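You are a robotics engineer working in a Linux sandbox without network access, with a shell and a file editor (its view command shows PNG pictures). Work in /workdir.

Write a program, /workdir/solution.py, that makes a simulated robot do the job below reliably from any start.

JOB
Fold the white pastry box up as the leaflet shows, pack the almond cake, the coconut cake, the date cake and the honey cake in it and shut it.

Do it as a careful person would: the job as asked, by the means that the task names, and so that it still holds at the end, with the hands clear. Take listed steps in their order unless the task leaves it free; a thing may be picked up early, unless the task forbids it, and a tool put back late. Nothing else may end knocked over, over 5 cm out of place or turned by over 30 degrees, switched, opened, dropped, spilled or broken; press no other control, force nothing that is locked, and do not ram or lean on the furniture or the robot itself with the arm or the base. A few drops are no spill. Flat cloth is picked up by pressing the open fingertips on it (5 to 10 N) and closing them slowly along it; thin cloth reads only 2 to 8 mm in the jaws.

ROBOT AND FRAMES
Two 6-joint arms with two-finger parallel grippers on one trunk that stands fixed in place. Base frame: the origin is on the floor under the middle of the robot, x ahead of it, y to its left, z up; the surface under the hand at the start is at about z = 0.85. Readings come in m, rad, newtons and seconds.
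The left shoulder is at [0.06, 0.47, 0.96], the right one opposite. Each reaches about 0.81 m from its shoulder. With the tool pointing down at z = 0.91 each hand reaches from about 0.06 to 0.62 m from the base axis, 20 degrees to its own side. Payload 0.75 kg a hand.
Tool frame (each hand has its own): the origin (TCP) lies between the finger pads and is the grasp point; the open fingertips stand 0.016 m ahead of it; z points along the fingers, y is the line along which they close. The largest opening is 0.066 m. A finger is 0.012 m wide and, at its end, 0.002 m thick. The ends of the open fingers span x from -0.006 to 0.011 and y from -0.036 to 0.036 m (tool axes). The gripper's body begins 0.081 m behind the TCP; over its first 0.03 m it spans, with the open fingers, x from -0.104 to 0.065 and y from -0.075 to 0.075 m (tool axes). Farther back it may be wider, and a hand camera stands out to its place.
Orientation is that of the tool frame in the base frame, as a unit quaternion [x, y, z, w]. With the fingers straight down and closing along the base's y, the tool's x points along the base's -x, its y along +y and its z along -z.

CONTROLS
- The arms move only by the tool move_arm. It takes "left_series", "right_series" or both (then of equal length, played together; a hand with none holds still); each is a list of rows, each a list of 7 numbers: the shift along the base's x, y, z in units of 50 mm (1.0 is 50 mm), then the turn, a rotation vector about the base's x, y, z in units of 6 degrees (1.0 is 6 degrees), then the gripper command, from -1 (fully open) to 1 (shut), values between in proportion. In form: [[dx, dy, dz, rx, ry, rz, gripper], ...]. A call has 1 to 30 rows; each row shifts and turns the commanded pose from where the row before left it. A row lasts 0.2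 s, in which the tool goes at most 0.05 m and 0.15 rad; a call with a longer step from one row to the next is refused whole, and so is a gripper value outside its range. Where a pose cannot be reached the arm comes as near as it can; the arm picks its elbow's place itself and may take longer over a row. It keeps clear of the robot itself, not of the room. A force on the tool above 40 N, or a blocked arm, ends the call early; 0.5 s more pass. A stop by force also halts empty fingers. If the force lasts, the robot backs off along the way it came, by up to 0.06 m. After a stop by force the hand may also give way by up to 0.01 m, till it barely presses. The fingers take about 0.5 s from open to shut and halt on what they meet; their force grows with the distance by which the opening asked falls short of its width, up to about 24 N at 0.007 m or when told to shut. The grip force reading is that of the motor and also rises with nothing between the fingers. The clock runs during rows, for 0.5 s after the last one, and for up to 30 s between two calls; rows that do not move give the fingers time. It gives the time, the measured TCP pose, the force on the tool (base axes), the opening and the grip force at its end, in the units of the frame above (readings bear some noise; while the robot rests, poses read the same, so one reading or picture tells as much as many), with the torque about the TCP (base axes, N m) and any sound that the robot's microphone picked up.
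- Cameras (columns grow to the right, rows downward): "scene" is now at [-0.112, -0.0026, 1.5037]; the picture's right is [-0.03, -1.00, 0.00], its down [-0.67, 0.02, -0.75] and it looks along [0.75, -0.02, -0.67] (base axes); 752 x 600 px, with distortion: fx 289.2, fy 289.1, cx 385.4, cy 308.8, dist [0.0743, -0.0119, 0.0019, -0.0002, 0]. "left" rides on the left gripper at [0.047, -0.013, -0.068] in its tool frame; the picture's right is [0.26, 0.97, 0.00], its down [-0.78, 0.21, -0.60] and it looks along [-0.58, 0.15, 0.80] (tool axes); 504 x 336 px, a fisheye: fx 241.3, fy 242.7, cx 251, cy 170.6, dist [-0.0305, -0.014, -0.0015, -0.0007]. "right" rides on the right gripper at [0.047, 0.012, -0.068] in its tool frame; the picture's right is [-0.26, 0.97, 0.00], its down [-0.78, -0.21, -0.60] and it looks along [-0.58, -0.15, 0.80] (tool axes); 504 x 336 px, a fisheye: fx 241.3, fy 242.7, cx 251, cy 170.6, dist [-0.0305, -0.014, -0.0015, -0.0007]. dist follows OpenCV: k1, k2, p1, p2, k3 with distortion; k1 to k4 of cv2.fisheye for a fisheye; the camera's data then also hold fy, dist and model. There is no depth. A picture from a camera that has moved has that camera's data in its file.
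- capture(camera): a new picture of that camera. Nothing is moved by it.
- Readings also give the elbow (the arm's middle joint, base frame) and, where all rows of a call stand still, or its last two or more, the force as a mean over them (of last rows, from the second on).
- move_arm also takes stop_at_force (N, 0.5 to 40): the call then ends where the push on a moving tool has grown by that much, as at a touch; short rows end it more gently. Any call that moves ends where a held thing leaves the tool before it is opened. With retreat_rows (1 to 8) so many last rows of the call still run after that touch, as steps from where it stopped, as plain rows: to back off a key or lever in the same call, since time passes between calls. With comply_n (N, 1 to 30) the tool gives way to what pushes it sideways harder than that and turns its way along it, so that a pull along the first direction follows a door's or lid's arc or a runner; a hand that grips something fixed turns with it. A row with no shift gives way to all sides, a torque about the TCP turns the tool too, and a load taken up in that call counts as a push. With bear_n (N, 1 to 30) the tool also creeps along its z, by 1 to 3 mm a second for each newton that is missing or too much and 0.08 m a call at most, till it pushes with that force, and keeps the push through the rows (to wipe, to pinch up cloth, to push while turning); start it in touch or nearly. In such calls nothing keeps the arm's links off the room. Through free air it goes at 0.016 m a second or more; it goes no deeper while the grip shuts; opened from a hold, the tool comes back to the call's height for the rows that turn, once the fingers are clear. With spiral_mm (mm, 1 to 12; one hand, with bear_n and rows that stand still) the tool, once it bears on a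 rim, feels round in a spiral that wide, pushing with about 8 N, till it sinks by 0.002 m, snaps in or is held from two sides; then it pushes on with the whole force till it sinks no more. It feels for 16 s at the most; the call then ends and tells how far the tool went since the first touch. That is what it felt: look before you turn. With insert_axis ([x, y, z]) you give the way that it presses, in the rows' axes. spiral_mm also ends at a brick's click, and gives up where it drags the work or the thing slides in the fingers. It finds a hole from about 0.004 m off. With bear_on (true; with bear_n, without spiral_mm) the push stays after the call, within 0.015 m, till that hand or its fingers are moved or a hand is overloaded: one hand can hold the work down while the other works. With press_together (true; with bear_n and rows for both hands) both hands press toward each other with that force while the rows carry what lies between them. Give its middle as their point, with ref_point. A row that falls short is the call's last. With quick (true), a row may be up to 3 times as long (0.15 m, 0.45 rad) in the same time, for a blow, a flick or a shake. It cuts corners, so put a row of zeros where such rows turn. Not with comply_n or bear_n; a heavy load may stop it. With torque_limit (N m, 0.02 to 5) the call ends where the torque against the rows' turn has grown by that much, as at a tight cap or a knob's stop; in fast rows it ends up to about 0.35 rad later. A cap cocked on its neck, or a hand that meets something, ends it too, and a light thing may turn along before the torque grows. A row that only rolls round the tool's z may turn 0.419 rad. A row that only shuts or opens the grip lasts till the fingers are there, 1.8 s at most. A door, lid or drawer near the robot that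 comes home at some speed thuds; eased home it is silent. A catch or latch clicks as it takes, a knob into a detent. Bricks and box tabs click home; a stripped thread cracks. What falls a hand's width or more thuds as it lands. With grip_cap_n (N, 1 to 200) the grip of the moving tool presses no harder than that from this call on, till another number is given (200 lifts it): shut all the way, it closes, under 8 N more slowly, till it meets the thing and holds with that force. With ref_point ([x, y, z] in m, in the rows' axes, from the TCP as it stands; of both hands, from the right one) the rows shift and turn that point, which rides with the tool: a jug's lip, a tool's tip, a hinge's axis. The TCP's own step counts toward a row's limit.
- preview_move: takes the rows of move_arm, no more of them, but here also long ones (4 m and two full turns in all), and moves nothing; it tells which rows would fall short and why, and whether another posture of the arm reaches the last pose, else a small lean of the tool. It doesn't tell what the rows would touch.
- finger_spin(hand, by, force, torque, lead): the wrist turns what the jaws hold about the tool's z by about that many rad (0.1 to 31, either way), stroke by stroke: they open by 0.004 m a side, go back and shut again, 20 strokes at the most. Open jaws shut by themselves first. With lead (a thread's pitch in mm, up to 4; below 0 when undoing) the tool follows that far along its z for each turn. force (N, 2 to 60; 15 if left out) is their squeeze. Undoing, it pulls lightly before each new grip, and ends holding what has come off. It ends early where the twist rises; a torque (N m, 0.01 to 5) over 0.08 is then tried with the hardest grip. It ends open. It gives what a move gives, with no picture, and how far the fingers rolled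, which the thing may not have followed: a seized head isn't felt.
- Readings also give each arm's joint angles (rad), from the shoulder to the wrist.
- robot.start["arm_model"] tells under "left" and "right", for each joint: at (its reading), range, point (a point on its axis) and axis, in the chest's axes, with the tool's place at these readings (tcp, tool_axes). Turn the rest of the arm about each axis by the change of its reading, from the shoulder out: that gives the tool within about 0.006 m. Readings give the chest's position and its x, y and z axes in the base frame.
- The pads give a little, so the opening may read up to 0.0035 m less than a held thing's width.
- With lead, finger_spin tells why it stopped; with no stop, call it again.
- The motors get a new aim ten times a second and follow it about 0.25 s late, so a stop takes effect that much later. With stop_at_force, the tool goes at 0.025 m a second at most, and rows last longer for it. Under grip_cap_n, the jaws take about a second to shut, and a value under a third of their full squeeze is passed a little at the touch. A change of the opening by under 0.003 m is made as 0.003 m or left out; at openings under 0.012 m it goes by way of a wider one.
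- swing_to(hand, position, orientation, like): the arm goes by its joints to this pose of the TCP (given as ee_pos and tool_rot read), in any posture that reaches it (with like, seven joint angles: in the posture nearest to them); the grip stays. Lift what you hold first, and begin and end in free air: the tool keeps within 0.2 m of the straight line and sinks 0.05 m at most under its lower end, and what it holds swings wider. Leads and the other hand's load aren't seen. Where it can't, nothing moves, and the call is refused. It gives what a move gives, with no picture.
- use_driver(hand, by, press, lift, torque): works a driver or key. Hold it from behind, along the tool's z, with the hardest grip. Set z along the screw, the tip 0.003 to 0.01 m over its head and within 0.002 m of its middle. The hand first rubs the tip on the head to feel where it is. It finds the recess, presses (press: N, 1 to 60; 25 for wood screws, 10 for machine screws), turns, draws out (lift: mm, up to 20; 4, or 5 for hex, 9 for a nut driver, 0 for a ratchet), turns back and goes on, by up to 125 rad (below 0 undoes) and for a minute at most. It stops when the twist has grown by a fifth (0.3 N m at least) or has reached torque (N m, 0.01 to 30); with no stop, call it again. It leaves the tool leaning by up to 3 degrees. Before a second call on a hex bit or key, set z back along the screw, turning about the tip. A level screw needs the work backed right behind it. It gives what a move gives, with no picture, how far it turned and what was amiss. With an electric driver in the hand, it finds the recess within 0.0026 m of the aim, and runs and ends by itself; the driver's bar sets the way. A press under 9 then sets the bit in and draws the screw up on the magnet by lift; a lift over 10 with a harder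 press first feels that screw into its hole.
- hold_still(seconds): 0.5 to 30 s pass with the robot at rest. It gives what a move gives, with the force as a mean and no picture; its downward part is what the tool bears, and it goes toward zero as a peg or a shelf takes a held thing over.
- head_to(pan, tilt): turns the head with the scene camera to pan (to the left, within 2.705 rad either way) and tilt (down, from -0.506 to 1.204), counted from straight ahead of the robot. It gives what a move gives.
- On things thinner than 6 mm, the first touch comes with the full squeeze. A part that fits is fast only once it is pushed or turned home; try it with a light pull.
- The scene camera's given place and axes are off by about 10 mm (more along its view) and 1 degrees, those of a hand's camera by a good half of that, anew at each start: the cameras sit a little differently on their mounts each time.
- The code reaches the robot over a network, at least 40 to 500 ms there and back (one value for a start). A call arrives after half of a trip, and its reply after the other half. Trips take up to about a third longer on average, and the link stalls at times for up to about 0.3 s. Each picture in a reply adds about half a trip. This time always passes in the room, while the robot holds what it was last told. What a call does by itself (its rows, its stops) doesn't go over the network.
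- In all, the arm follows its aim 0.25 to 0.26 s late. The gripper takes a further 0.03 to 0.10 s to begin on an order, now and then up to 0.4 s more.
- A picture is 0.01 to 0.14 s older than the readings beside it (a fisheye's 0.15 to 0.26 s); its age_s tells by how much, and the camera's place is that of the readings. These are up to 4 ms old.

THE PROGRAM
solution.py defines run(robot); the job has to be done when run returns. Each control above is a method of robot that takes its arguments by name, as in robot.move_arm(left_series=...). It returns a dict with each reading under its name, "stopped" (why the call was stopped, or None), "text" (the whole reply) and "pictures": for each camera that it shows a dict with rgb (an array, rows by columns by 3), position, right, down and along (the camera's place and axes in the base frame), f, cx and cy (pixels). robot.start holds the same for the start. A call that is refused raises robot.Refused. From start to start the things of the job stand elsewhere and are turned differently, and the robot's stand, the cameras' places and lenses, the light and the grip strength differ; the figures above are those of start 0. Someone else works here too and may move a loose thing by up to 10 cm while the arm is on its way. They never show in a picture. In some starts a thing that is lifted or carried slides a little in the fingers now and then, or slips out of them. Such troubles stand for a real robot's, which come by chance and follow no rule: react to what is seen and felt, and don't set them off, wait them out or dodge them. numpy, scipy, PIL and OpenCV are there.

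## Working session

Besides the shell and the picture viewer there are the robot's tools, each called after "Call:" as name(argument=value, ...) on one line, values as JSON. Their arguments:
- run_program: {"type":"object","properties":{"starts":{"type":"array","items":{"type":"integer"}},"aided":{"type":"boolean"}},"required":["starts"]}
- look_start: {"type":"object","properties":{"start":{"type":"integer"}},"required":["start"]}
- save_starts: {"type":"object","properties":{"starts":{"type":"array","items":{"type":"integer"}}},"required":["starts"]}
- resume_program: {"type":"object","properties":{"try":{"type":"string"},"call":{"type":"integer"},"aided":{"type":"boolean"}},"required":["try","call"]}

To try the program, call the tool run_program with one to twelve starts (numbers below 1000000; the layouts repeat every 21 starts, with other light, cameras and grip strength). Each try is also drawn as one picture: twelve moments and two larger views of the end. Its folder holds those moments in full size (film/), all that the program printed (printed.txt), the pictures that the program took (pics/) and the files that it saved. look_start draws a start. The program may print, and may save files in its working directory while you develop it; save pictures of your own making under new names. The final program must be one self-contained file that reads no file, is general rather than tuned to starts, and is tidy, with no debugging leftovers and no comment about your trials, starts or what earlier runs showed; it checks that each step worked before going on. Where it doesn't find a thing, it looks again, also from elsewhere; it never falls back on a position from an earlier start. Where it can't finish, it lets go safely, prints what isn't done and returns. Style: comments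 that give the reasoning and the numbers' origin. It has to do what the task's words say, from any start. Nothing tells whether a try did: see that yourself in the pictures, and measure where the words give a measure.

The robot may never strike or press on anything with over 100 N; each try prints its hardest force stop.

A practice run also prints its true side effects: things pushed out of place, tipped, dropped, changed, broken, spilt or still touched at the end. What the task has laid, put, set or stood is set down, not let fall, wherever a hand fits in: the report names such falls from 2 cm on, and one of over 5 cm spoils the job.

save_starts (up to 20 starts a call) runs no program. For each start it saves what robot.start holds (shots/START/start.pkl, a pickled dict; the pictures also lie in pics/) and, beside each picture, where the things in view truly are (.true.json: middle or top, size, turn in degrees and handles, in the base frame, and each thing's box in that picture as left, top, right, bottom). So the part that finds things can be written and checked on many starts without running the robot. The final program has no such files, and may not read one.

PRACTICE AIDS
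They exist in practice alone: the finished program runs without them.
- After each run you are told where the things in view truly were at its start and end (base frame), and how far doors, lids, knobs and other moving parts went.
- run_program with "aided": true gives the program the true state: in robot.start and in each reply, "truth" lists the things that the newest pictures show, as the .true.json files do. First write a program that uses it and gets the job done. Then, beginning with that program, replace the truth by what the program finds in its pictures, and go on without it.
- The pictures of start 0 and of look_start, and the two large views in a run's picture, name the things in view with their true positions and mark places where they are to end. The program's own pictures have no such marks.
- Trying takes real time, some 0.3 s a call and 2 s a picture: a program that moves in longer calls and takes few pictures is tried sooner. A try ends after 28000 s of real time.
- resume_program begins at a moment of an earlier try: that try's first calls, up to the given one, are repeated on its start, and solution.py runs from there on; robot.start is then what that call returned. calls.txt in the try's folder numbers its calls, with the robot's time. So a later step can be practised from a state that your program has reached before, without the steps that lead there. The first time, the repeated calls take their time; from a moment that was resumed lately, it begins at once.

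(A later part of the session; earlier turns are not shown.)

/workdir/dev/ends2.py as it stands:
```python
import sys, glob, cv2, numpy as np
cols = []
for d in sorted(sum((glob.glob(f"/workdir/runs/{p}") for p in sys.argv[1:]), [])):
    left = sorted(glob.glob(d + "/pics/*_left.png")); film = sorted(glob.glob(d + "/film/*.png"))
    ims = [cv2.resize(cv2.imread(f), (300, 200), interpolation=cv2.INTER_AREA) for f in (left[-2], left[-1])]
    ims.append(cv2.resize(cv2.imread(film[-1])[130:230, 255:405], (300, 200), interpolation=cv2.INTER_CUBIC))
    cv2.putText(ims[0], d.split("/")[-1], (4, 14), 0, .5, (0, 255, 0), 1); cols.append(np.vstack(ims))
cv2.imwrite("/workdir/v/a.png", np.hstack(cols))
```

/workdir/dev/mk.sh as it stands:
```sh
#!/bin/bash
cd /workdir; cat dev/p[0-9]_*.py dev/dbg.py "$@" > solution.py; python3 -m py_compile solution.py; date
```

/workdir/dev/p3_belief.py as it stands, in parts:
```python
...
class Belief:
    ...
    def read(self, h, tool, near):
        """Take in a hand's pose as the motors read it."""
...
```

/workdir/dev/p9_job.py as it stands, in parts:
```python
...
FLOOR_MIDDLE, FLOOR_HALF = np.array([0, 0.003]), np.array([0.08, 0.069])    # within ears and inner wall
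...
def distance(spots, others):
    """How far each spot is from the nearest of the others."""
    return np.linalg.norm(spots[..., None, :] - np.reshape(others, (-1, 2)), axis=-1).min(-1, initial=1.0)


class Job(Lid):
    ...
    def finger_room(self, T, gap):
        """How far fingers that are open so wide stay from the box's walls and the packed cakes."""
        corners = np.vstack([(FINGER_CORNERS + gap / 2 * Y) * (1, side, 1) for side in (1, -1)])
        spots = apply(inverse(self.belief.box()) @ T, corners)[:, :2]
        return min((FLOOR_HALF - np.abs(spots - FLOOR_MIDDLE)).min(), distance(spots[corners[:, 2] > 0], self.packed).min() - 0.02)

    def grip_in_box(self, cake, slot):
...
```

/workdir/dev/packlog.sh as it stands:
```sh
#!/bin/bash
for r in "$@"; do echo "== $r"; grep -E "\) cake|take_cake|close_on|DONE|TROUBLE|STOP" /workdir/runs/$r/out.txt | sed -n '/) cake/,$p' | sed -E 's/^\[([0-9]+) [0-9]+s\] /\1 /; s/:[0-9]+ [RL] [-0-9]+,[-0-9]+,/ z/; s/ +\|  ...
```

```bash
cd /workdir && python3 - <<'EOF'
p = "dev/p9_job.py"; s = open(p).read()
s = s.replace("""        return min((FLOOR_HALF - np.abs(spots - FLOOR_MIDDLE)).min(), distance(spots[corners[:, 2] > 0], self.packed).min() - 0.02)
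""", """        to_walls = (FLOOR_HALF - np.abs(spots - FLOOR_MIDDLE)).min()
        return min(to_walls, distance(spots[corners[:, 2] > 0], self.packed).min() - 0.02)
""")
open(p, "w").write(s)
EOF
sed -n '/^class Job/,/def over_wall/p' dev/p9_job.py | sed -n '28,112p'; sed -n '/def recover/,/def watch_box/p' dev/p9_job.py; head -32 dev/p1_geom.py
```

```text
        free = SLOTS[distance(SLOTS, self.packed) > 0.048]
        spots = np.mgrid[-0.046:0.047:0.004, -0.022:0.027:0.004].reshape(2, -1).T
        return free[0] if len(free) else spots[distance(spots, self.packed).argmax()]

    def loose_cakes(self):
        """Cakes that are still to be packed, the clearest first: on the salver, or else round about it.
        After each miss the search begins with another view, in case a glare was taken for a cake."""
        def allowed(places):
            return (self.off_box(places) > 0.01) & (distance(places, [cake.place for cake in cakes]) > 0.035)

        cakes, kinds = [], list(self.wanted)
        for k in range(len(VIEWS)):
            *shift, radius = VIEWS[(self.misses + k) % len(VIEWS)]
            place = self.salver + shift
            view = self.view_table(place, 0.04 + radius)
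            while kinds and (found := find_cake(*view, place, radius, kinds, allowed)).score > CAKE_SEEN:
                cakes.append(found)
                kinds.remove(found.kind)
            if cakes:
                return cakes
        raise Trouble("a cake is not to be seen")

    def grip_for(self, cake, put, others):
        """The pose to grip a cake in: `put`, turned about the upright so that the cake will stand level in
        the box. The least turn that keeps the fingers off the others, the box and the salver's rim."""
        def grip(spin):
            return cake.holding(pose(turn(spin * Z)) @ put, self.foot(cake.place))

        def merit(spin):
            T = grip(spin)
            try:
                lean = np.linalg.norm(difference(self.hands.arm[R].leaned(up(T, 0.09)), T)[3:])
            except Trouble:
                return -1
            fingers = cake.place + np.outer((1, -1), T[:2, 1]) * (cake.width + SPARE) / 2
            inside = SALVER_R - distance(np.vstack([cake.place, fingers]), self.salver)
            room = min(0, *distance(fingers, [other.place for other in others]) - 0.036, *self.off_box(fingers) - 0.02)
            return room + min(0, *inside[1:] * np.sign(inside[0]) - 0.013) - 0.003 * abs(spin) - 0.04 * lean

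        return grip(max(wrap(2 * (cake.closings() - np.arctan2(put[1, 1], put[0, 1]))) / 2, key=merit))

    def sight(self, h, cake, grip, kinds):
        """A last look from the posture of the grip takes out the arm's errors, and shows if it was moved."""
        self.hands.go(h, Step(up(grip, 0.09), OPEN), up(grip @ pose(p=-0.054 * Z), 0.015), rest=2, free=True)
        photo = self.hands.photo(h)
        return find_cake(photo, self.belief.camera(h, photo.pic), cake.place, 0.018, kinds)

    def take_cake(self, h, cake, grip):
        """Come down round a cake that was just sighted, and grip it. Tells whether it is held."""
        hands, T = self.hands, cake.holding(grip, self.foot(cake.place))
        if cake.score > CAKE_SEEN - 0.03 * min(self.misses, 3):    # a faint one counts once it was found anew
            hands.go(h, Step(up(T, 0.036), cake.width + SPARE), up(T, 0.026))
            # Slowly past the cakes' tops: should a finger land on one, it stops short of the 7 N that dent it.
            if not hands.go(h, up(T, 0.007), stride=0.001, stop_at_force=3 + 0.2 * self.misses):
                hands.go(h, T, rest=1)
                if hands.stray(h)[2] < 0.007 and self.close_on(h, cake, T):
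                    return True
        hands.go(h, up(T, 0.06), up(T, 0.09))
        return False

    def close_on(self, h, cake, T):
        """Shut the jaws gently on a cake. Opens them again if they get no hold."""
        hands = self.hands
        hands.go(h, Step(T, 0.0), rest=5, grip_cap_n=3.5)
        # A held cake reads 3 to 10 mm less than its width. Jaws that halt before that rub on the salver.
        for lift in (0.0015, 0.003, 0.0045):
            if hands.opening(h) > cake.width - 0.002:
                hands.go(h, up(T, lift), rest=5)
        if self.holds(h, cake):
            return True
        hands.go(h, Step(hands.aim(h), cake.width + SPARE), hands.aim(h))
        return False

    def holds(self, h, cake):
        return cake.width - 0.015 < self.hands.opening(h) < cake.width + 0.008

    def over_wall(self, cake, put):
    def recover(self, cake, slot):
        """If a cake that slipped lies in the box, take it up again and stand it in its slot; the left
        hand reaches there without much lean. Gives its place in the box, or None."""
        def allowed(places):
            spots = self.in_box_axes(places)
            return (np.abs(spots - FLOOR_MIDDLE) < FLOOR_HALF - 0.008).all(-1) & (distance(spots, self.packed) > 0.025)

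        hands = self.hands
        hands.go(R, self.at((0.2, -0.03, 0.12), tilted(-25, 0), -X - Y))
        for tries_left in (3, 2, 1, 0):
            # With the camera straight over the floor, the walls hide none of it.
            hands.go(L, Step(self.at((-0.02, 0, 0.1), tilted(20, 0), -Y), OPEN), rest=2, free=True)
            self.belief.doubt(0.004, 2, 1)
            cake = find_cake(*self.look(L), self.belief.box()[:2, 3], 0.1, [cake.kind], allowed)
            if cake.score < FALLEN_SEEN:
                return None
            put = self.grip_in_box(cake, slot) if tries_left else None
            if put is None:
                print("A cake slipped into the box and stays where it fell: the fingers do not get hold of it there.")
                return self.in_box_axes(cake.place)
            cake = self.sight(L, cake, cake.holding(put, self.foot(cake.place)), [cake.kind])
            if self.take_cake(L, cake, put) and self.put_cake(L, cake, put):
                return slot

    def watch_box(self):
"""Folds the pastry box as its leaflet shows, packs the four cakes in it and shuts it.

The arms are soft and read their pose some millimetres and degrees wrong, so all moves are planned in
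the box's own frame. A model of the blank is fitted to the hand cameras' pictures, which keeps one
estimate of the box, its flaps and the arms' and cameras' errors up to date. Each fold is checked by
sight, by the jaws' opening or by the tabs' click, and done again if it did not hold.
"""
import contextlib
import re
from operator import attrgetter, itemgetter

import cv2
import numpy as np
from scipy.ndimage import gaussian_filter1d, map_coordinates
from scipy.spatial.transform import Rotation

DEG = np.pi / 180
X, Y, Z = np.eye(3)
HANDS = ("left", "right")
TABLE = 0.85


# ---------------------------------------------------------------- rigid motions

def unit(v):
    v = np.asarray(v, float)
    return v / np.linalg.norm(v, axis=-1, keepdims=True)


def turn(rotvec):
    return cv2.Rodrigues(np.asarray(rotvec, float))[0]
```

```bash
cd /workdir && cat dev/p[0-9]_*.py > keep/prod_084.py && cat dev/w6.py
```

```text
# practice only: lets chosen cakes go on the way, to exercise the recovery
import glob
DROPS = {76: {0: (0.125, 0.02, 0.02), 1: (0.05, 0.03, 0.04), 3: (0.2, 0.03, 0.025)}}
_put = Job.put_cake
def put_cake(self, h, cake, put, via=()):
    spot = DROPS[start_number()].pop(len(self.packed), None) if h == R else None
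    if spot is None: return _put(self, h, cake, put, via)
    hands, T = self.hands, self.hands.aim(h)
    there = up(holding(put, self.on_floor(spot[:2])), spot[2])
    hands.go(h, up(T, 0.02), up(T, 0.06), up(there, 0.06 - spot[2]), up(there, 0.06 - spot[2]), there)
    hands.go(h, Step(there, OPEN), rest=3)
    hands.go(h, self.risen(h, 0.085), up(put, 0.08))
    return False
Job.put_cake = put_cake
def work(robot):
    job = restore(robot, glob.glob(f"/workdir/runs/061_start{start_number()}/at_*_pack.pkl")[0], Job); job.packed = []
    try:
        job.pack(); job.shut(); job.return_salver(); note("DONE"); print("DONE")
    finally:
        job.let_go(); job.hands.photo("scene")
```

```bash
cd /workdir && sed -i 's/up(holding(put/up(cake.holding(put/; s/job.packed = \[\]/job.packed = []; job.misses = 0/' dev/w6.py && dev/mk.sh dev/w6.py
```

```text
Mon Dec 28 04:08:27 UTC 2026
```

Call:
resume_program(try="061_start76", call=166, aided=true)

```text
start 76: the program ran to its end; ended at 736 s after 125 calls; force stops 0; side effects: none; picture: runs/084_start76/film.png
truly, at the start (base frame, m): white pastry box middle [0.351, 0.066, 0.851], turned -109.0 degrees; almond cake middle [0.397, -0.317, 0.864], turned 16.0 degrees; white pastry box inside top [0.353, 0.066, 0.853], turned -109.0 degrees; coconut cake middle [0.438, -0.244, 0.864], turned -74.0 degrees; date cake middle [0.324, -0.276, 0.863], turned -74.0 degrees; honey cake middle [0.364, -0.203, 0.863], turned 16.0 degrees; white pastry box right side middle [0.315, -0.037, 0.851], turned to 0.0 degrees (shut 90.0, open 0.0); white pastry box front wall middle [0.257, 0.099, 0.851], turned to -0.0 degrees (shut 90.0, open 0.0); white pastry box right front ear middle [0.219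, -0.003, 0.851], turned to -0.0 degrees (shut 90.0, open 0.0); white pastry box wall top middle [0.233, 0.107, 0.851], turned to -0.0 degrees (shut 90.0, open 0.0); white pastry box inner wall middle [0.209, 0.116, 0.851], turned to -0.0 degrees (shut 90.0, open 0.0); white pastry box right back ear middle [0.408, -0.069, 0.851], turned to 0.0 degrees (shut 90.0, open 0.0); white pastry box back wall middle [0.445, 0.034, 0.851], turned to -0.0 degrees (shut 90.0, open 0.0); white pastry box left side middle [0.387, 0.169, 0.851], turned to 0.0 degrees (shut 90.0, open 0.0); white pastry box left front ear middle [0.291, 0.203, 0.851], turned to 0.0 degrees (shut 90.0, open 0.0); cake salver middle [0.381, -0.26, 0.853], turned -29.0 degrees
truly, at the end (base frame, m): white pastry box inside top [0.319, 0.042, 0.853], turned -92.0 degrees; white pastry box wall top middle [0.243, 0.045, 0.897], turned to 89.6 degrees (shut 90.0, open 0.0); white pastry box lid flap middle [0.252, 0.045, 0.88], turned to 87.5 degrees (shut 90.0, open 0.0); white pastry box front wall middle [0.24, 0.045, 0.874], turned to 89.3 degrees (shut 90.0, open 0.0); white pastry box inner wall middle [0.247, 0.045, 0.874], turned to 89.5 degrees (shut 90.0, open 0.0); white pastry box lid middle [0.324, 0.042, 0.897], turned to 91.9 degrees (shut 90.0, open 0.0); white pastry box left side middle [0.32, 0.129, 0.874], turned to 89.7 degrees (shut 90.0, open 0.0); white pastry box right lid wing middle [0.318, -0.038, 0.881], turned to 97.5 degrees (shut 90.0, open 0.0); white pastry box right side middle [0.313, -0.044, 0.874], turned to 90.8 degrees (shut 90.0, open 0.0); white pastry box back wall middle [0.394, 0.039, 0.874], turned to 87.3 degrees (shut 90.0, open 0.0); cake salver middle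 [0.381, -0.26, 0.853], turned -29.0 degrees; orange half middle [0.595, -0.425, 0.868], turned 83.0 degrees; orange half middle [0.68, -0.425, 0.868], turned 88.0 degrees
truly, parts that move: white pastry box right side turns from 90 (shut) to 0 (open) degrees: 0 at the start, 0 to 161.4 on the way, 90.8 at the end; white pastry box front wall turns from 90 (shut) to 0 (open) degrees: -0 at the start, -0 to 90.6 on the way, 89.3 at the end; white pastry box right front ear turns from 90 (shut) to 0 (open) degrees: -0 at the start, -78.9 to 172 on the way, 89.6 at the end; white pastry box wall top turns from 90 (shut) to 0 (open) degrees: -0 at the start, -0 to 90.4 on the way, 89.6 at the end; white pastry box inner wall turns from 90 (shut) to 0 (open) degrees: -0 at the start, -0 to 133.6 on the way, 89.5 at the end; white pastry box right back ear turns from 90 (shut) to 0 (open) degrees: 0 at the start, -78.9 to 172 on the way, 91 at the end; white pastry box back wall turns from 90 (shut) to 0 (open) degrees: -0 at the start, -2.3 to 90.6 on the way, 87.3 at the end; white pastry box left side turns from 90 (shut) to 0 (open) degrees: 0 at the start, 0 to 161.1 on the way, 89.7 at the end
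DONE
```

```bash
cd /workdir && cp keep/prod_084.py solution.py; dev/packlog.sh 084_start76 | grep -v "take_cake z[0-9]* off.*|$" | cut -c1-110
```

```text
== 084_start76
  (177) cake 0.77 105 date err -6,-5 yaw -74.0
  (177) cake 0.71  almo err -4,-9
  (177) cake 0.73  coco err -4,-6
  (177) cake 0.73  hone err -8,-6
  (180) cake 0.74 105 date err -5,-7 yaw -74.0
184 close_on z11 off -1,-3,-1 F 0,0,2 op 27.8 |dat=321,-274,863  
  (190) cake 0.34 115 date err 25,170 yaw -58.0
  (193) cake 0.78  hone err -6,-4
  (193) cake 0.67  almo err -2,-8
  (193) cake 0.72 120 date err -6,-8 yaw -58.0
  (193) cake 0.66  coco err -4,-6
  (196) cake 0.60  hone err -5,-9
200 close_on z6 off -1,-3,-1 F 0,1,2 op 38.5 |hon=360,-203,863  
  (206) cake 0.75  coco err -6,-6
  (206) cake 0.68  almo err -4,-7
  (206) cake 0.50 160 coco err -17,28
  (209) cake 0.76  coco err -7,-11
213 close_on z6 off -3,-4,-2 F 0,0,2 op 38.7 |coc=431,-243,864  
  (219) cake 0.76  coco err -4,-1
  (221) cake 0.79  coco err -1,1
225 close_on z4 off -1,0,-3 F -4,-2,1 op 38.5 |coc=344,-11,863  
  (232) cake 0.71  almo err -4,-9
  (232) cake 0.35 55 almo err 28,4
  (235) cake 0.74  almo err -7,-12
239 close_on z7 off -4,-4,0 F 0,-1,2 op 41.7 |alm=390,-317,864  
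  (245) cake 0.35 30 date err 40,-84 yaw -58.0
  (247) cake 0.71 120 date err -6,-8 yaw -58.0
  (250) cake 0.71 120 date err -4,-10 yaw -58.0
254 close_on z9 off -2,-5,0 F 1,-1,2 op 26.8 |dat=331,-87,859  
  (260) cake 0.39 55 coco err -13,34
  (263) cake 0.65 125 date err -5,-3 yaw -58.0
  (266) cake 0.63 125 date err -3,-7 yaw -58.0
270 close_on z7 off -3,-5,-2 F 0,0,2 op 27.8 |dat=339,-159,863/t11  
DONE
```

```bash
cd /workdir && cat dev/p[0-9]_*.py > solution.py && cmp solution.py keep/prod_084.py && python3 -m py_compile solution.py
```

```text
(no output)
```

Call:
run_program(starts=[103,104,106,108,143,210], aided=false)

```text
start 103: the program ran to its end; ended at 535 s after 266 calls; force stops 0; side effects: none; picture: runs/085_start103/film.png
truly, at the start (base frame, m): white pastry box middle [0.474, 0.286, 0.851], turned -83.0 degrees; almond cake middle [0.418, -0.139, 0.864], turned -31.0 degrees; white pastry box inside top [0.476, 0.286, 0.853], turned -83.0 degrees; coconut cake middle [0.499, -0.118, 0.864], turned -121.0 degrees; date cake middle [0.397, -0.057, 0.863], turned -121.0 degrees; honey cake middle [0.479, -0.037, 0.863], turned -31.0 degrees; white pastry box inner wall middle [0.325, 0.266, 0.851], turned to 0.0 degrees (shut 90.0, open 0.0); white pastry box wall top middle [0.35, 0.27, 0.851], turned to 0.0 degrees (shut 90.0, open 0.0); white pastry box right front ear middle [0.387, 0.164, 0.851], turned to -0.0 degrees (shut 90.0, open 0.0); white pastry box front wall middle [0.376, 0.273, 0.851], turned to -0.0 degrees (shut 90.0, open 0.0); white pastry box left front ear middle [0.359, 0.381, 0.851], turned to -0.0 degrees (shut 90.0, open 0.0); white pastry box right side middle [0.488, 0.178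, 0.851], turned to 0.0 degrees (shut 90.0, open 0.0); white pastry box left side middle [0.46, 0.394, 0.851], turned to 0.0 degrees (shut 90.0, open 0.0); white pastry box right back ear middle [0.586, 0.191, 0.851], turned to 0.0 degrees (shut 90.0, open 0.0); white pastry box back wall middle [0.573, 0.299, 0.851], turned to -0.0 degrees (shut 90.0, open 0.0); orange middle [0.601, -0.401, 0.886]
truly, at the end (base frame, m): white pastry box inside top [0.358, 0.105, 0.853], turned -91.0 degrees; white pastry box wall top middle [0.283, 0.106, 0.897], turned to 87.4 degrees (shut 90.0, open 0.0); white pastry box lid flap middle [0.291, 0.106, 0.877], turned to 86.3 degrees (shut 90.0, open 0.0); white pastry box front wall middle [0.279, 0.106, 0.874], turned to 89.4 degrees (shut 90.0, open 0.0); white pastry box inner wall middle [0.287, 0.106, 0.875], turned to 91.7 degrees (shut 90.0, open 0.0); white pastry box lid middle [0.363, 0.105, 0.896], turned to 93.3 degrees (shut 90.0, open 0.0); white pastry box left side middle [0.357, 0.192, 0.874], turned to 89.5 degrees (shut 90.0, open 0.0); cake salver middle [0.455, -0.087, 0.853], turned -72.0 degrees; white pastry box right lid wing middle [0.36, 0.026, 0.879], turned to 97.9 degrees (shut 90.0, open 0.0); white pastry box right side middle [0.355, 0.019, 0.874], turned to 91.6 degrees (shut 90.0, open 0.0); white pastry box back wall middle [0.434, 0.104, 0.874], turned to 87.3 degrees (shut 90.0, open 0.0); orange half middle [0.645, -0.225, 0.868], turned 83.0 degrees; orange half middle [0.643, -0.309, 0.868], turned 85.0 degrees; orange middle [0.601, -0.401, 0.886]; orange half middle [0.73, -0.225, 0.868], turned 88.0 degrees; orange half middle [0.728, -0.31, 0.868], turned 82.0 degrees
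truly, parts that move: white pastry box inner wall turns from 90 (shut) to 0 (open) degrees: 0 at the start, 0 to 130.5 on the way, 91.7 at the end; white pastry box wall top turns from 90 (shut) to 0 (open) degrees: 0 at the start, 0 to 88.7 on the way, 87.4 at the end; white pastry box right front ear turns from 90 (shut) to 0 (open) degrees: -0 at the start, -76 to 172 on the way, 89.6 at the end; white pastry box front wall turns from 90 (shut) to 0 (open) degrees: -0 at the start, -0 to 90.6 on the way, 89.4 at the end; white pastry box left front ear turns from 90 (shut) to 0 (open) degrees: -0 at the start, -78.9 to 172 on the way, 89.6 at the end; white pastry box right side turns from 90 (shut) to 0 (open) degrees: 0 at the start, 0 to 160.1 on the way, 91.6 at the end; white pastry box left side turns from 90 (shut) to 0 (open) degrees: 0 at the start, 0 to 161.1 on the way, 89.5 at the end; white pastry box right back ear turns from 90 (shut) to 0 (open) degrees: 0 at the start, -76 to 172 on the way, 89.5 at the end
The box is folded, packed and shut.

start 104: the program ran to its end; ended at 571 s after 264 calls; force stops 0; side effects: none; picture: runs/085_start104/film.png
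truly, at the start (base frame, m): white pastry box middle [0.36, 0.277, 0.851], turned -88.0 degrees; almond cake middle [0.458, 0.008, 0.864], turned -135.0 degrees; white pastry box inside top [0.362, 0.277, 0.853], turned -88.0 degrees; coconut cake middle [0.458, -0.076, 0.864], turned 135.0 degrees; date cake middle [0.542, 0.008, 0.863], turned 135.0 degrees; honey cake middle [0.542, -0.076, 0.863], turned -135.0 degrees; white pastry box front wall middle [0.261, 0.274, 0.851], turned to -0.0 degrees (shut 90.0, open 0.0); white pastry box left side middle [0.357, 0.386, 0.851], turned to 0.0 degrees (shut 90.0, open 0.0); white pastry box wall top middle [0.235, 0.274, 0.851], turned to -0.0 degrees (shut 90.0, open 0.0); white pastry box right side middle [0.363, 0.168, 0.851], turned to 0.0 degrees (shut 90.0, open 0.0); white pastry box back wall middle [0.459, 0.28, 0.851], turned to -0.0 degrees (shut 90.0, open 0.0); white pastry box left front ear middle [0.255, 0.383, 0.851], turned to -0.0 degrees (shut 90.0, open 0.0); white pastry box inner wall middle [0.21, 0.273, 0.851], turned to -0.0 degrees (shut 90.0, open 0.0); white pastry box right front ear middle [0.262, 0.165, 0.851], turned to 0.0 degrees (shut 90.0, open 0.0); white pastry box left back ear middle [0.456, 0.389, 0.851], turned to 0.0 degrees (shut 90.0, open 0.0); white pastry box right back ear middle [0.462, 0.171, 0.851], turned to 0.0 degrees (shut 90.0, open 0.0)
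truly, at the end (base frame, m): white pastry box middle [0.327, 0.106, 0.851], turned -93.0 degrees; white pastry box wall top middle [0.253, 0.11, 0.897], turned to 87.7 degrees (shut 90.0, open 0.0); white pastry box lid flap middle [0.262, 0.109, 0.878], turned to 86.7 degrees (shut 90.0, open 0.0); white pastry box front wall middle [0.25, 0.11, 0.874], turned to 89.3 degrees (shut 90.0, open 0.0); white pastry box lid middle [0.334, 0.106, 0.896], turned to 92.8 degrees (shut 90.0, open 0.0); white pastry box left side middle [0.331, 0.193, 0.874], turned to 89.3 degrees (shut 90.0, open 0.0); cake salver middle [0.513, -0.036, 0.853], turned 178.0 degrees; white pastry box right back ear middle [0.397, 0.042, 0.874], turned to 89.4 degrees (shut 90.0, open 0.0); white pastry box right lid wing middle [0.327, 0.025, 0.879], turned to 95.3 degrees (shut 90.0, open 0.0); white pastry box right side middle [0.323, 0.02, 0.874], turned to 90.4 degrees (shut 90.0, open 0.0); white pastry box back wall middle [0.405, 0.102, 0.874], turned to 87.2 degrees (shut 90.0, open 0.0); orange half middle [0.595, -0.225, 0.868], turned 83.0 degrees; orange half middle [0.68, -0.225, 0.868], turned 88.0 degrees; orange half middle [0.593, -0.309, 0.868], turned 85.0 degrees; orange half middle [0.678, -0.31, 0.868], turned 82.0 degrees; orange middle [0.551, -0.401, 0.886]
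truly, parts that move: white pastry box front wall turns from 90 (shut) to 0 (open) degrees: -0 at the start, -0 to 90.6 on the way, 89.3 at the end; white pastry box left side turns from 90 (shut) to 0 (open) degrees: 0 at the start, 0 to 161.3 on the way, 89.3 at the end; white pastry box wall top turns from 90 (shut) to 0 (open) degrees: -0 at the start, -0 to 89.7 on the way, 87.7 at the end; white pastry box right side turns from 90 (shut) to 0 (open) degrees: 0 at the start, 0 to 160 on the way, 90.4 at the end; white pastry box back wall turns from 90 (shut) to 0 (open) degrees: -0 at the start, -2.6 to 90.5 on the way, 87.2 at the end; white pastry box left front ear turns from 90 (shut) to 0 (open) degrees: -0 at the start, -78.9 to 172 on the way, 89.6 at the end; white pastry box inner wall turns from 90 (shut) to 0 (open) degrees: -0 at the start, -0 to 131.9 on the way, 91.4 at the end; white pastry box right front ear turns from 90 (shut) to 0 (open) degrees: 0 at the start, -75.6 to 172 on the way, 89.6 at the end
The box is folded, packed and shut.

start 106: the program ran to its end; ended at 595 s after 249 calls; force stops 0; side effects: none; picture: runs/085_start106/film.png
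truly, at the start (base frame, m): white pastry box middle [0.398, 0.069, 0.851], turned -99.0 degrees; almond cake middle [0.426, -0.297, 0.864], turned 99.0 degrees; white pastry box inside top [0.4, 0.069, 0.853], turned -99.0 degrees; coconut cake middle [0.358, -0.248, 0.864], turned 9.0 degrees; date cake middle [0.377, -0.365, 0.863], turned 9.0 degrees; honey cake middle [0.309, -0.316, 0.863], turned 99.0 degrees; white pastry box front wall middle [0.3, 0.085, 0.851], turned to -0.0 degrees (shut 90.0, open 0.0); white pastry box wall top middle [0.275, 0.089, 0.851], turned to -0.0 degrees (shut 90.0, open 0.0); white pastry box right front ear middle [0.28, -0.022, 0.851], turned to -0.0 degrees (shut 90.0, open 0.0); white pastry box inner wall middle [0.249, 0.094, 0.851], turned to -0.0 degrees (shut 90.0, open 0.0); white pastry box right side middle [0.38, -0.039, 0.851], turned to 0.0 degrees (shut 90.0, open 0.0); white pastry box left front ear middle [0.315, 0.193, 0.851], turned to -0.0 degrees (shut 90.0, open 0.0); white pastry box left side middle [0.416, 0.177, 0.851], turned to 0.0 degrees (shut 90.0, open 0.0); white pastry box back wall middle [0.496, 0.053, 0.851], turned to -0.0 degrees (shut 90.0, open 0.0); white pastry box right back ear middle [0.478, -0.054, 0.851], turned to 0.0 degrees (shut 90.0, open 0.0); cake salver middle [0.367, -0.307, 0.853], turned 54.0 degrees
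truly, at the end (base frame, m): white pastry box inside top [0.321, 0.042, 0.853], turned -89.0 degrees; white pastry box wall top middle [0.246, 0.041, 0.897], turned to 88.0 degrees (shut 90.0, open 0.0); white pastry box lid flap middle [0.254, 0.041, 0.88], turned to 87.3 degrees (shut 90.0, open 0.0); white pastry box front wall middle [0.242, 0.041, 0.874], turned to 89.4 degrees (shut 90.0, open 0.0); white pastry box inner wall middle [0.25, 0.041, 0.875], turned to 91.1 degrees (shut 90.0, open 0.0); white pastry box lid middle [0.326, 0.042, 0.897], turned to 92.2 degrees (shut 90.0, open 0.0); white pastry box left side middle [0.318, 0.128, 0.874], turned to 89.8 degrees (shut 90.0, open 0.0); white pastry box right lid wing middle [0.324, -0.038, 0.88], turned to 98.5 degrees (shut 90.0, open 0.0); white pastry box right side middle [0.32, -0.045, 0.874], turned to 91.2 degrees (shut 90.0, open 0.0); white pastry box back wall middle [0.397, 0.042, 0.874], turned to 87.2 degrees (shut 90.0, open 0.0); cake salver middle [0.372, -0.306, 0.853], turned 54.0 degrees; orange half middle [0.595, -0.425, 0.868], turned 83.0 degrees; orange half middle [0.68, -0.425, 0.868], turned 88.0 degrees
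truly, parts that move: white pastry box front wall turns from 90 (shut) to 0 (open) degrees: -0 at the start, -0 to 90.6 on the way, 89.4 at the end; white pastry box wall top turns from 90 (shut) to 0 (open) degrees: -0 at the start, -0 to 90.1 on the way, 88 at the end; white pastry box right front ear turns from 90 (shut) to 0 (open) degrees: -0 at the start, -78.9 to 172 on the way, 89.6 at the end; white pastry box inner wall turns from 90 (shut) to 0 (open) degrees: -0 at the start, -0 to 132.5 on the way, 91.1 at the end; white pastry box right side turns from 90 (shut) to 0 (open) degrees: 0 at the start, 0 to 161.4 on the way, 91.2 at the end; white pastry box left front ear turns from 90 (shut) to 0 (open) degrees: -0 at the start, -78.9 to 172 on the way, 89.6 at the end; white pastry box left side turns from 90 (shut) to 0 (open) degrees: 0 at the start, -0.1 to 161.5 on the way, 89.8 at the end; white pastry box back wall turns from 90 (shut) to 0 (open) degrees: -0 at the start, -2.2 to 90.6 on the way, 87.2 at the end
The box is folded, packed and shut.

start 108: the program ran to its end; ended at 564 s after 269 calls; force stops 0; side effects: none; picture: runs/085_start108/film.png
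truly, at the start (base frame, m): white pastry box middle [0.436, 0.238, 0.851], turned -91.0 degrees; almond cake middle [0.415, -0.066, 0.864], turned -109.0 degrees; white pastry box inside top [0.438, 0.238, 0.853], turned -91.0 degrees; coconut cake middle [0.453, -0.141, 0.864], turned 161.0 degrees; date cake middle [0.491, -0.028, 0.863], turned 161.0 degrees; honey cake middle [0.528, -0.104, 0.863], turned -109.0 degrees; white pastry box front wall middle [0.337, 0.239, 0.851], turned to -0.0 degrees (shut 90.0, open 0.0); white pastry box wall top middle [0.311, 0.239, 0.851], turned to -0.0 degrees (shut 90.0, open 0.0); white pastry box inner wall middle [0.286, 0.239, 0.851], turned to -0.0 degrees (shut 90.0, open 0.0); cake salver middle [0.472, -0.085, 0.853], turned -154.0 degrees; white pastry box right front ear middle [0.333, 0.13, 0.851], turned to -0.0 degrees (shut 90.0, open 0.0); white pastry box left front ear middle [0.336, 0.348, 0.851], turned to -0.0 degrees (shut 90.0, open 0.0); white pastry box right side middle [0.435, 0.128, 0.851], turned to 0.0 degrees (shut 90.0, open 0.0); white pastry box left side middle [0.437, 0.347, 0.851], turned to 0.0 degrees (shut 90.0, open 0.0); white pastry box back wall middle [0.536, 0.237, 0.851], turned to -0.0 degrees (shut 90.0, open 0.0); white pastry box right back ear middle [0.534, 0.128, 0.851], turned to 0.0 degrees (shut 90.0, open 0.0)
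truly, at the end (base frame, m): white pastry box middle [0.354, 0.11, 0.851], turned -91.0 degrees; white pastry box inside top [0.356, 0.11, 0.853], turned -91.0 degrees; white pastry box wall top middle [0.28, 0.111, 0.897], turned to 86.6 degrees (shut 90.0, open 0.0); white pastry box lid flap middle [0.288, 0.111, 0.877], turned to 87.2 degrees (shut 90.0, open 0.0); white pastry box front wall middle [0.277, 0.111, 0.874], turned to 89.3 degrees (shut 90.0, open 0.0); white pastry box inner wall middle [0.284, 0.111, 0.875], turned to 92.5 degrees (shut 90.0, open 0.0); white pastry box lid middle [0.36, 0.11, 0.896], turned to 92.5 degrees (shut 90.0, open 0.0); white pastry box left side middle [0.355, 0.197, 0.874], turned to 89.3 degrees (shut 90.0, open 0.0); cake salver middle [0.479, -0.082, 0.853], turned -152.0 degrees; white pastry box right lid wing middle [0.357, 0.03, 0.879], turned to 98.1 degrees (shut 90.0, open 0.0); white pastry box right side middle [0.353, 0.023, 0.874], turned to 89.2 degrees (shut 90.0, open 0.0); white pastry box back wall middle [0.431, 0.109, 0.874], turned to 87.9 degrees (shut 90.0, open 0.0); orange half middle [0.645, -0.275, 0.868], turned 83.0 degrees; orange half middle [0.643, -0.359, 0.868], turned 85.0 degrees; orange half middle [0.73, -0.275, 0.868], turned 88.0 degrees; orange middle [0.601, -0.451, 0.886]
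truly, parts that move: white pastry box front wall turns from 90 (shut) to 0 (open) degrees: -0 at the start, -0 to 90.6 on the way, 89.3 at the end; white pastry box wall top turns from 90 (shut) to 0 (open) degrees: -0 at the start, -0 to 88.4 on the way, 86.6 at the end; white pastry box inner wall turns from 90 (shut) to 0 (open) degrees: -0 at the start, -0 to 133.3 on the way, 92.5 at the end; white pastry box right front ear turns from 90 (shut) to 0 (open) degrees: -0 at the start, -78.8 to 172 on the way, 89.6 at the end; white pastry box left front ear turns from 90 (shut) to 0 (open) degrees: -0 at the start, -78.9 to 172 on the way, 89.6 at the end; white pastry box right side turns from 90 (shut) to 0 (open) degrees: 0 at the start, 0 to 160.9 on the way, 89.2 at the end; white pastry box left side turns from 90 (shut) to 0 (open) degrees: 0 at the start, 0 to 161.6 on the way, 89.3 at the end; white pastry box back wall turns from 90 (shut) to 0 (open) degrees: -0 at the start, -2.4 to 90.5 on the way, 87.9 at the end
The box is folded, packed and shut.

start 143: the program ran to its end; ended at 501 s after 267 calls; force stops 0; side effects: none; picture: runs/085_start143/film.png
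truly, at the start (base frame, m): white pastry box middle [0.431, 0.286, 0.851], turned -103.0 degrees; almond cake middle [0.483, -0.041, 0.864], turned 130.0 degrees; white pastry box inside top [0.432, 0.286, 0.853], turned -103.0 degrees; coconut cake middle [0.399, -0.033, 0.864], turned 40.0 degrees; date cake middle [0.475, -0.124, 0.863], turned 40.0 degrees; honey cake middle [0.391, -0.117, 0.863], turned 130.0 degrees; white pastry box right front ear middle [0.307, 0.203, 0.851], turned to -0.0 degrees (shut 90.0, open 0.0); white pastry box right side middle [0.406, 0.18, 0.851], turned to 0.0 degrees (shut 90.0, open 0.0); white pastry box front wall middle [0.334, 0.309, 0.851], turned to -0.0 degrees (shut 90.0, open 0.0); white pastry box wall top middle [0.309, 0.315, 0.851], turned to -0.0 degrees (shut 90.0, open 0.0); white pastry box inner wall middle [0.284, 0.321, 0.851], turned to -0.0 degrees (shut 90.0, open 0.0); white pastry box right back ear middle [0.502, 0.157, 0.851], turned to 0.0 degrees (shut 90.0, open 0.0); white pastry box back wall middle [0.527, 0.263, 0.851], turned to -0.0 degrees (shut 90.0, open 0.0); white pastry box left front ear middle [0.357, 0.415, 0.851], turned to -0.0 degrees (shut 90.0, open 0.0); white pastry box left side middle [0.456, 0.392, 0.851], turned to 0.0 degrees (shut 90.0, open 0.0); cake salver middle [0.437, -0.079, 0.853], turned 85.0 degrees
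truly, at the end (base frame, m): white pastry box middle [0.352, 0.118, 0.851], turned -88.0 degrees; white pastry box inside top [0.354, 0.118, 0.853], turned -88.0 degrees; white pastry box wall top middle [0.278, 0.116, 0.897], turned to 87.9 degrees (shut 90.0, open 0.0); white pastry box front wall middle [0.275, 0.116, 0.874], turned to 89.3 degrees (shut 90.0, open 0.0); white pastry box inner wall middle [0.282, 0.116, 0.875], turned to 91.2 degrees (shut 90.0, open 0.0); white pastry box lid flap middle [0.287, 0.116, 0.874], turned to 85.2 degrees (shut 90.0, open 0.0); white pastry box lid middle [0.359, 0.118, 0.894], turned to 94.4 degrees (shut 90.0, open 0.0); white pastry box left side middle [0.35, 0.205, 0.874], turned to 89.6 degrees (shut 90.0, open 0.0); cake salver middle [0.427, -0.088, 0.853], turned 89.0 degrees; white pastry box right lid wing middle [0.359, 0.039, 0.877], turned to 97.6 degrees (shut 90.0, open 0.0); white pastry box right side middle [0.354, 0.032, 0.874], turned to 90.9 degrees (shut 90.0, open 0.0); white pastry box back wall middle [0.429, 0.12, 0.874], turned to 87.3 degrees (shut 90.0, open 0.0); orange half middle [0.645, -0.175, 0.868], turned 83.0 degrees; orange half middle [0.643, -0.259, 0.868], turned 85.0 degrees; orange middle [0.601, -0.351, 0.886]; orange half middle [0.73, -0.175, 0.868], turned 88.0 degrees
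truly, parts that move: white pastry box right front ear turns from 90 (shut) to 0 (open) degrees: -0 at the start, -78.8 to 172 on the way, 89.6 at the end; white pastry box right side turns from 90 (shut) to 0 (open) degrees: 0 at the start, 0 to 161 on the way, 90.9 at the end; white pastry box front wall turns from 90 (shut) to 0 (open) degrees: -0 at the start, -0 to 90.6 on the way, 89.3 at the end; white pastry box wall top turns from 90 (shut) to 0 (open) degrees: -0 at the start, -0 to 89.9 on the way, 87.9 at the end; white pastry box inner wall turns from 90 (shut) to 0 (open) degrees: -0 at the start, -0 to 132.2 on the way, 91.2 at the end; white pastry box right back ear turns from 90 (shut) to 0 (open) degrees: 0 at the start, -78.9 to 172 on the way, 89.4 at the end; white pastry box back wall turns from 90 (shut) to 0 (open) degrees: -0 at the start, -2.5 to 90.6 on the way, 87.3 at the end; white pastry box left front ear turns from 90 (shut) to 0 (open) degrees: -0 at the start, -78.8 to 172 on the way, 89.6 at the end
The box is folded, packed and shut.

start 210: the program ran to its end; ended at 554 s after 256 calls; force stops 0; side effects: none; picture: runs/085_start210/film.png
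truly, at the start (base frame, m): white pastry box middle [0.41, 0.189, 0.851], turned -94.0 degrees; almond cake middle [0.371, -0.217, 0.864], turned -14.0 degrees; white pastry box inside top [0.412, 0.189, 0.853], turned -94.0 degrees; coconut cake middle [0.443, -0.173, 0.864], turned -104.0 degrees; date cake middle [0.327, -0.145, 0.863], turned -104.0 degrees; honey cake middle [0.399, -0.101, 0.863], turned -14.0 degrees; white pastry box right front ear middle [0.301, 0.088, 0.851], turned to -0.0 degrees (shut 90.0, open 0.0); white pastry box front wall middle [0.311, 0.196, 0.851], turned to -0.0 degrees (shut 90.0, open 0.0); white pastry box wall top middle [0.285, 0.198, 0.851], turned to -0.0 degrees (shut 90.0, open 0.0); white pastry box inner wall middle [0.26, 0.2, 0.851], turned to -0.0 degrees (shut 90.0, open 0.0); white pastry box right side middle [0.402, 0.08, 0.851], turned to 0.0 degrees (shut 90.0, open 0.0); white pastry box left front ear middle [0.316, 0.305, 0.851], turned to -0.0 degrees (shut 90.0, open 0.0); white pastry box left side middle [0.418, 0.298, 0.851], turned to 0.0 degrees (shut 90.0, open 0.0); white pastry box right back ear middle [0.5, 0.073, 0.851], turned to 0.0 degrees (shut 90.0, open 0.0); white pastry box back wall middle [0.509, 0.182, 0.851], turned to -0.0 degrees (shut 90.0, open 0.0); cake salver middle [0.385, -0.159, 0.853], turned -59.0 degrees
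truly, at the end (base frame, m): white pastry box middle [0.326, 0.108, 0.851], turned -89.0 degrees; white pastry box inside top [0.328, 0.108, 0.853], turned -89.0 degrees; white pastry box wall top middle [0.253, 0.107, 0.897], turned to 86.9 degrees (shut 90.0, open 0.0); white pastry box front wall middle [0.25, 0.107, 0.874], turned to 89.4 degrees (shut 90.0, open 0.0); white pastry box inner wall middle [0.257, 0.107, 0.875], turned to 92.1 degrees (shut 90.0, open 0.0); white pastry box lid flap middle [0.261, 0.107, 0.873], turned to 84.7 degrees (shut 90.0, open 0.0); white pastry box lid middle [0.334, 0.108, 0.894], turned to 94.9 degrees (shut 90.0, open 0.0); white pastry box left side middle [0.325, 0.195, 0.874], turned to 89.8 degrees (shut 90.0, open 0.0); white pastry box right lid wing middle [0.333, 0.028, 0.877], turned to 97.8 degrees (shut 90.0, open 0.0); white pastry box right side middle [0.328, 0.022, 0.874], turned to 90.4 degrees (shut 90.0, open 0.0); cake salver middle [0.388, -0.158, 0.853], turned -58.0 degrees; white pastry box back wall middle [0.404, 0.109, 0.874], turned to 87.4 degrees (shut 90.0, open 0.0); orange half middle [0.595, -0.325, 0.868], turned 83.0 degrees; orange half middle [0.68, -0.325, 0.868], turned 88.0 degrees; orange half middle [0.593, -0.409, 0.868], turned 85.0 degrees
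truly, parts that move: white pastry box right front ear turns from 90 (shut) to 0 (open) degrees: -0 at the start, -77.3 to 172 on the way, 89.6 at the end; white pastry box front wall turns from 90 (shut) to 0 (open) degrees: -0 at the start, -0 to 90.6 on the way, 89.4 at the end; white pastry box wall top turns from 90 (shut) to 0 (open) degrees: -0 at the start, -0 to 89 on the way, 86.9 at the end; white pastry box inner wall turns from 90 (shut) to 0 (open) degrees: -0 at the start, -0 to 131.8 on the way, 92.1 at the end; white pastry box right side turns from 90 (shut) to 0 (open) degrees: 0 at the start, 0 to 160.5 on the way, 90.4 at the end; white pastry box left front ear turns from 90 (shut) to 0 (open) degrees: -0 at the start, -78.9 to 172 on the way, 89.6 at the end; white pastry box left side turns from 90 (shut) to 0 (open) degrees: 0 at the start, 0 to 161.7 on the way, 89.8 at the end; white pastry box right back ear turns from 90 (shut) to 0 (open) degrees: 0 at the start, -77.2 to 172 on the way, 89.4 at the end
The box is folded, packed and shut.
```

```bash
cd /workdir && sed -i 's/\[130:230, 255:405\]/[110:270, 215:455]/' dev/ends2.py && python3 dev/ends2.py '085_*'; for d in runs/08[25]_start*; do echo -n "$d: "; cat $d/printed.txt | tr '\n' ' '; echo; done
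```

```text
runs/082_start100: The box is folded, packed and shut. 
runs/082_start102: The box is folded, packed and shut. 
runs/082_start113: The box is folded, packed and shut. 
runs/082_start115: The box is folded, packed and shut. 
runs/082_start98: The box is folded, packed and shut. 
runs/082_start99: The box is folded, packed and shut. 
runs/085_start103: The box is folded, packed and shut. 
runs/085_start104: The box is folded, packed and shut. 
runs/085_start106: The box is folded, packed and shut. 
runs/085_start108: The box is folded, packed and shut. 
runs/085_start143: The box is folded, packed and shut. 
runs/085_start210: The box is folded, packed and shut. 
```

View /workdir/v/a.png

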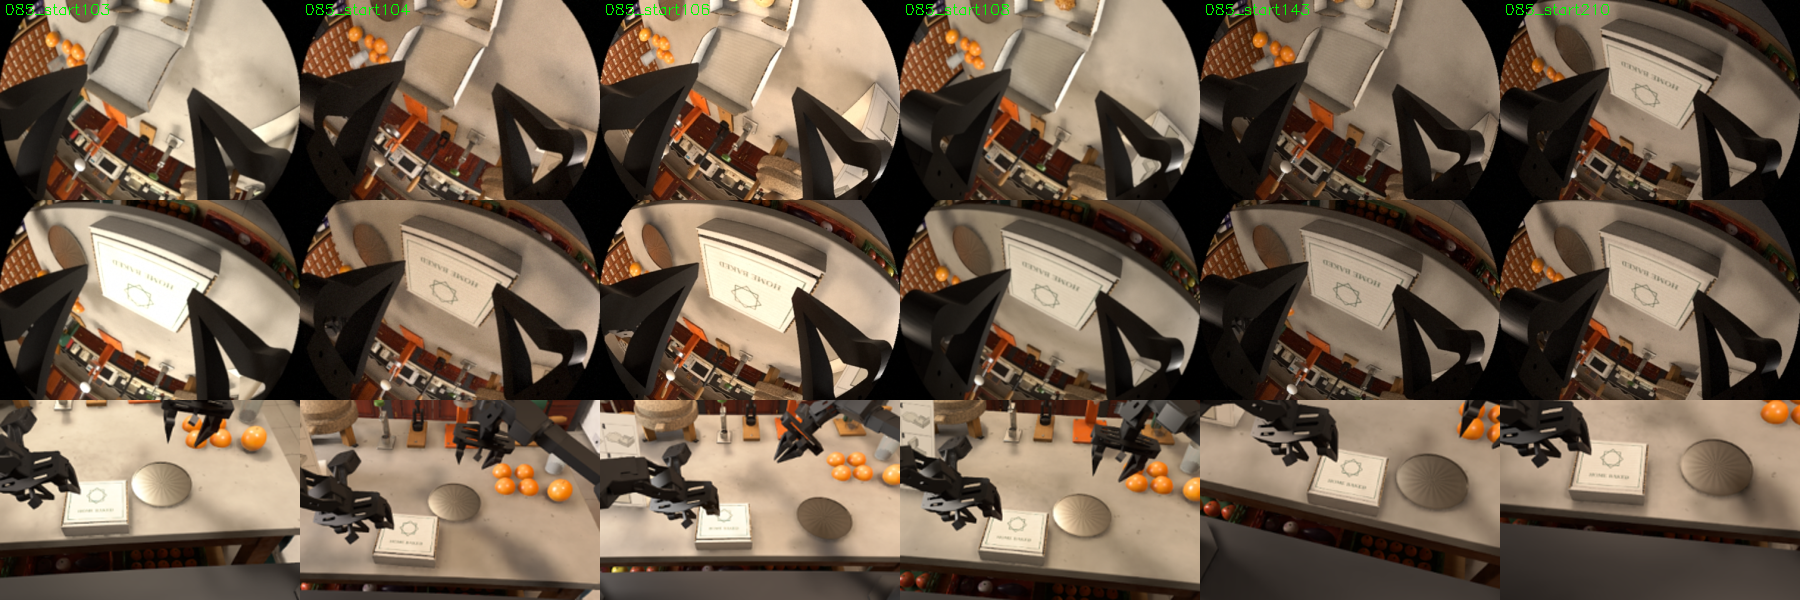

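```bash
cd /workdir && cmp solution.py keep/prod_084.py && echo same && wc -l solution.py && python3 -m py_compile solution.py && grep -nE "open\(|truth|pickle|imwrite|\.save" solution.py | head
```

```text
same
2082 solution.py
```

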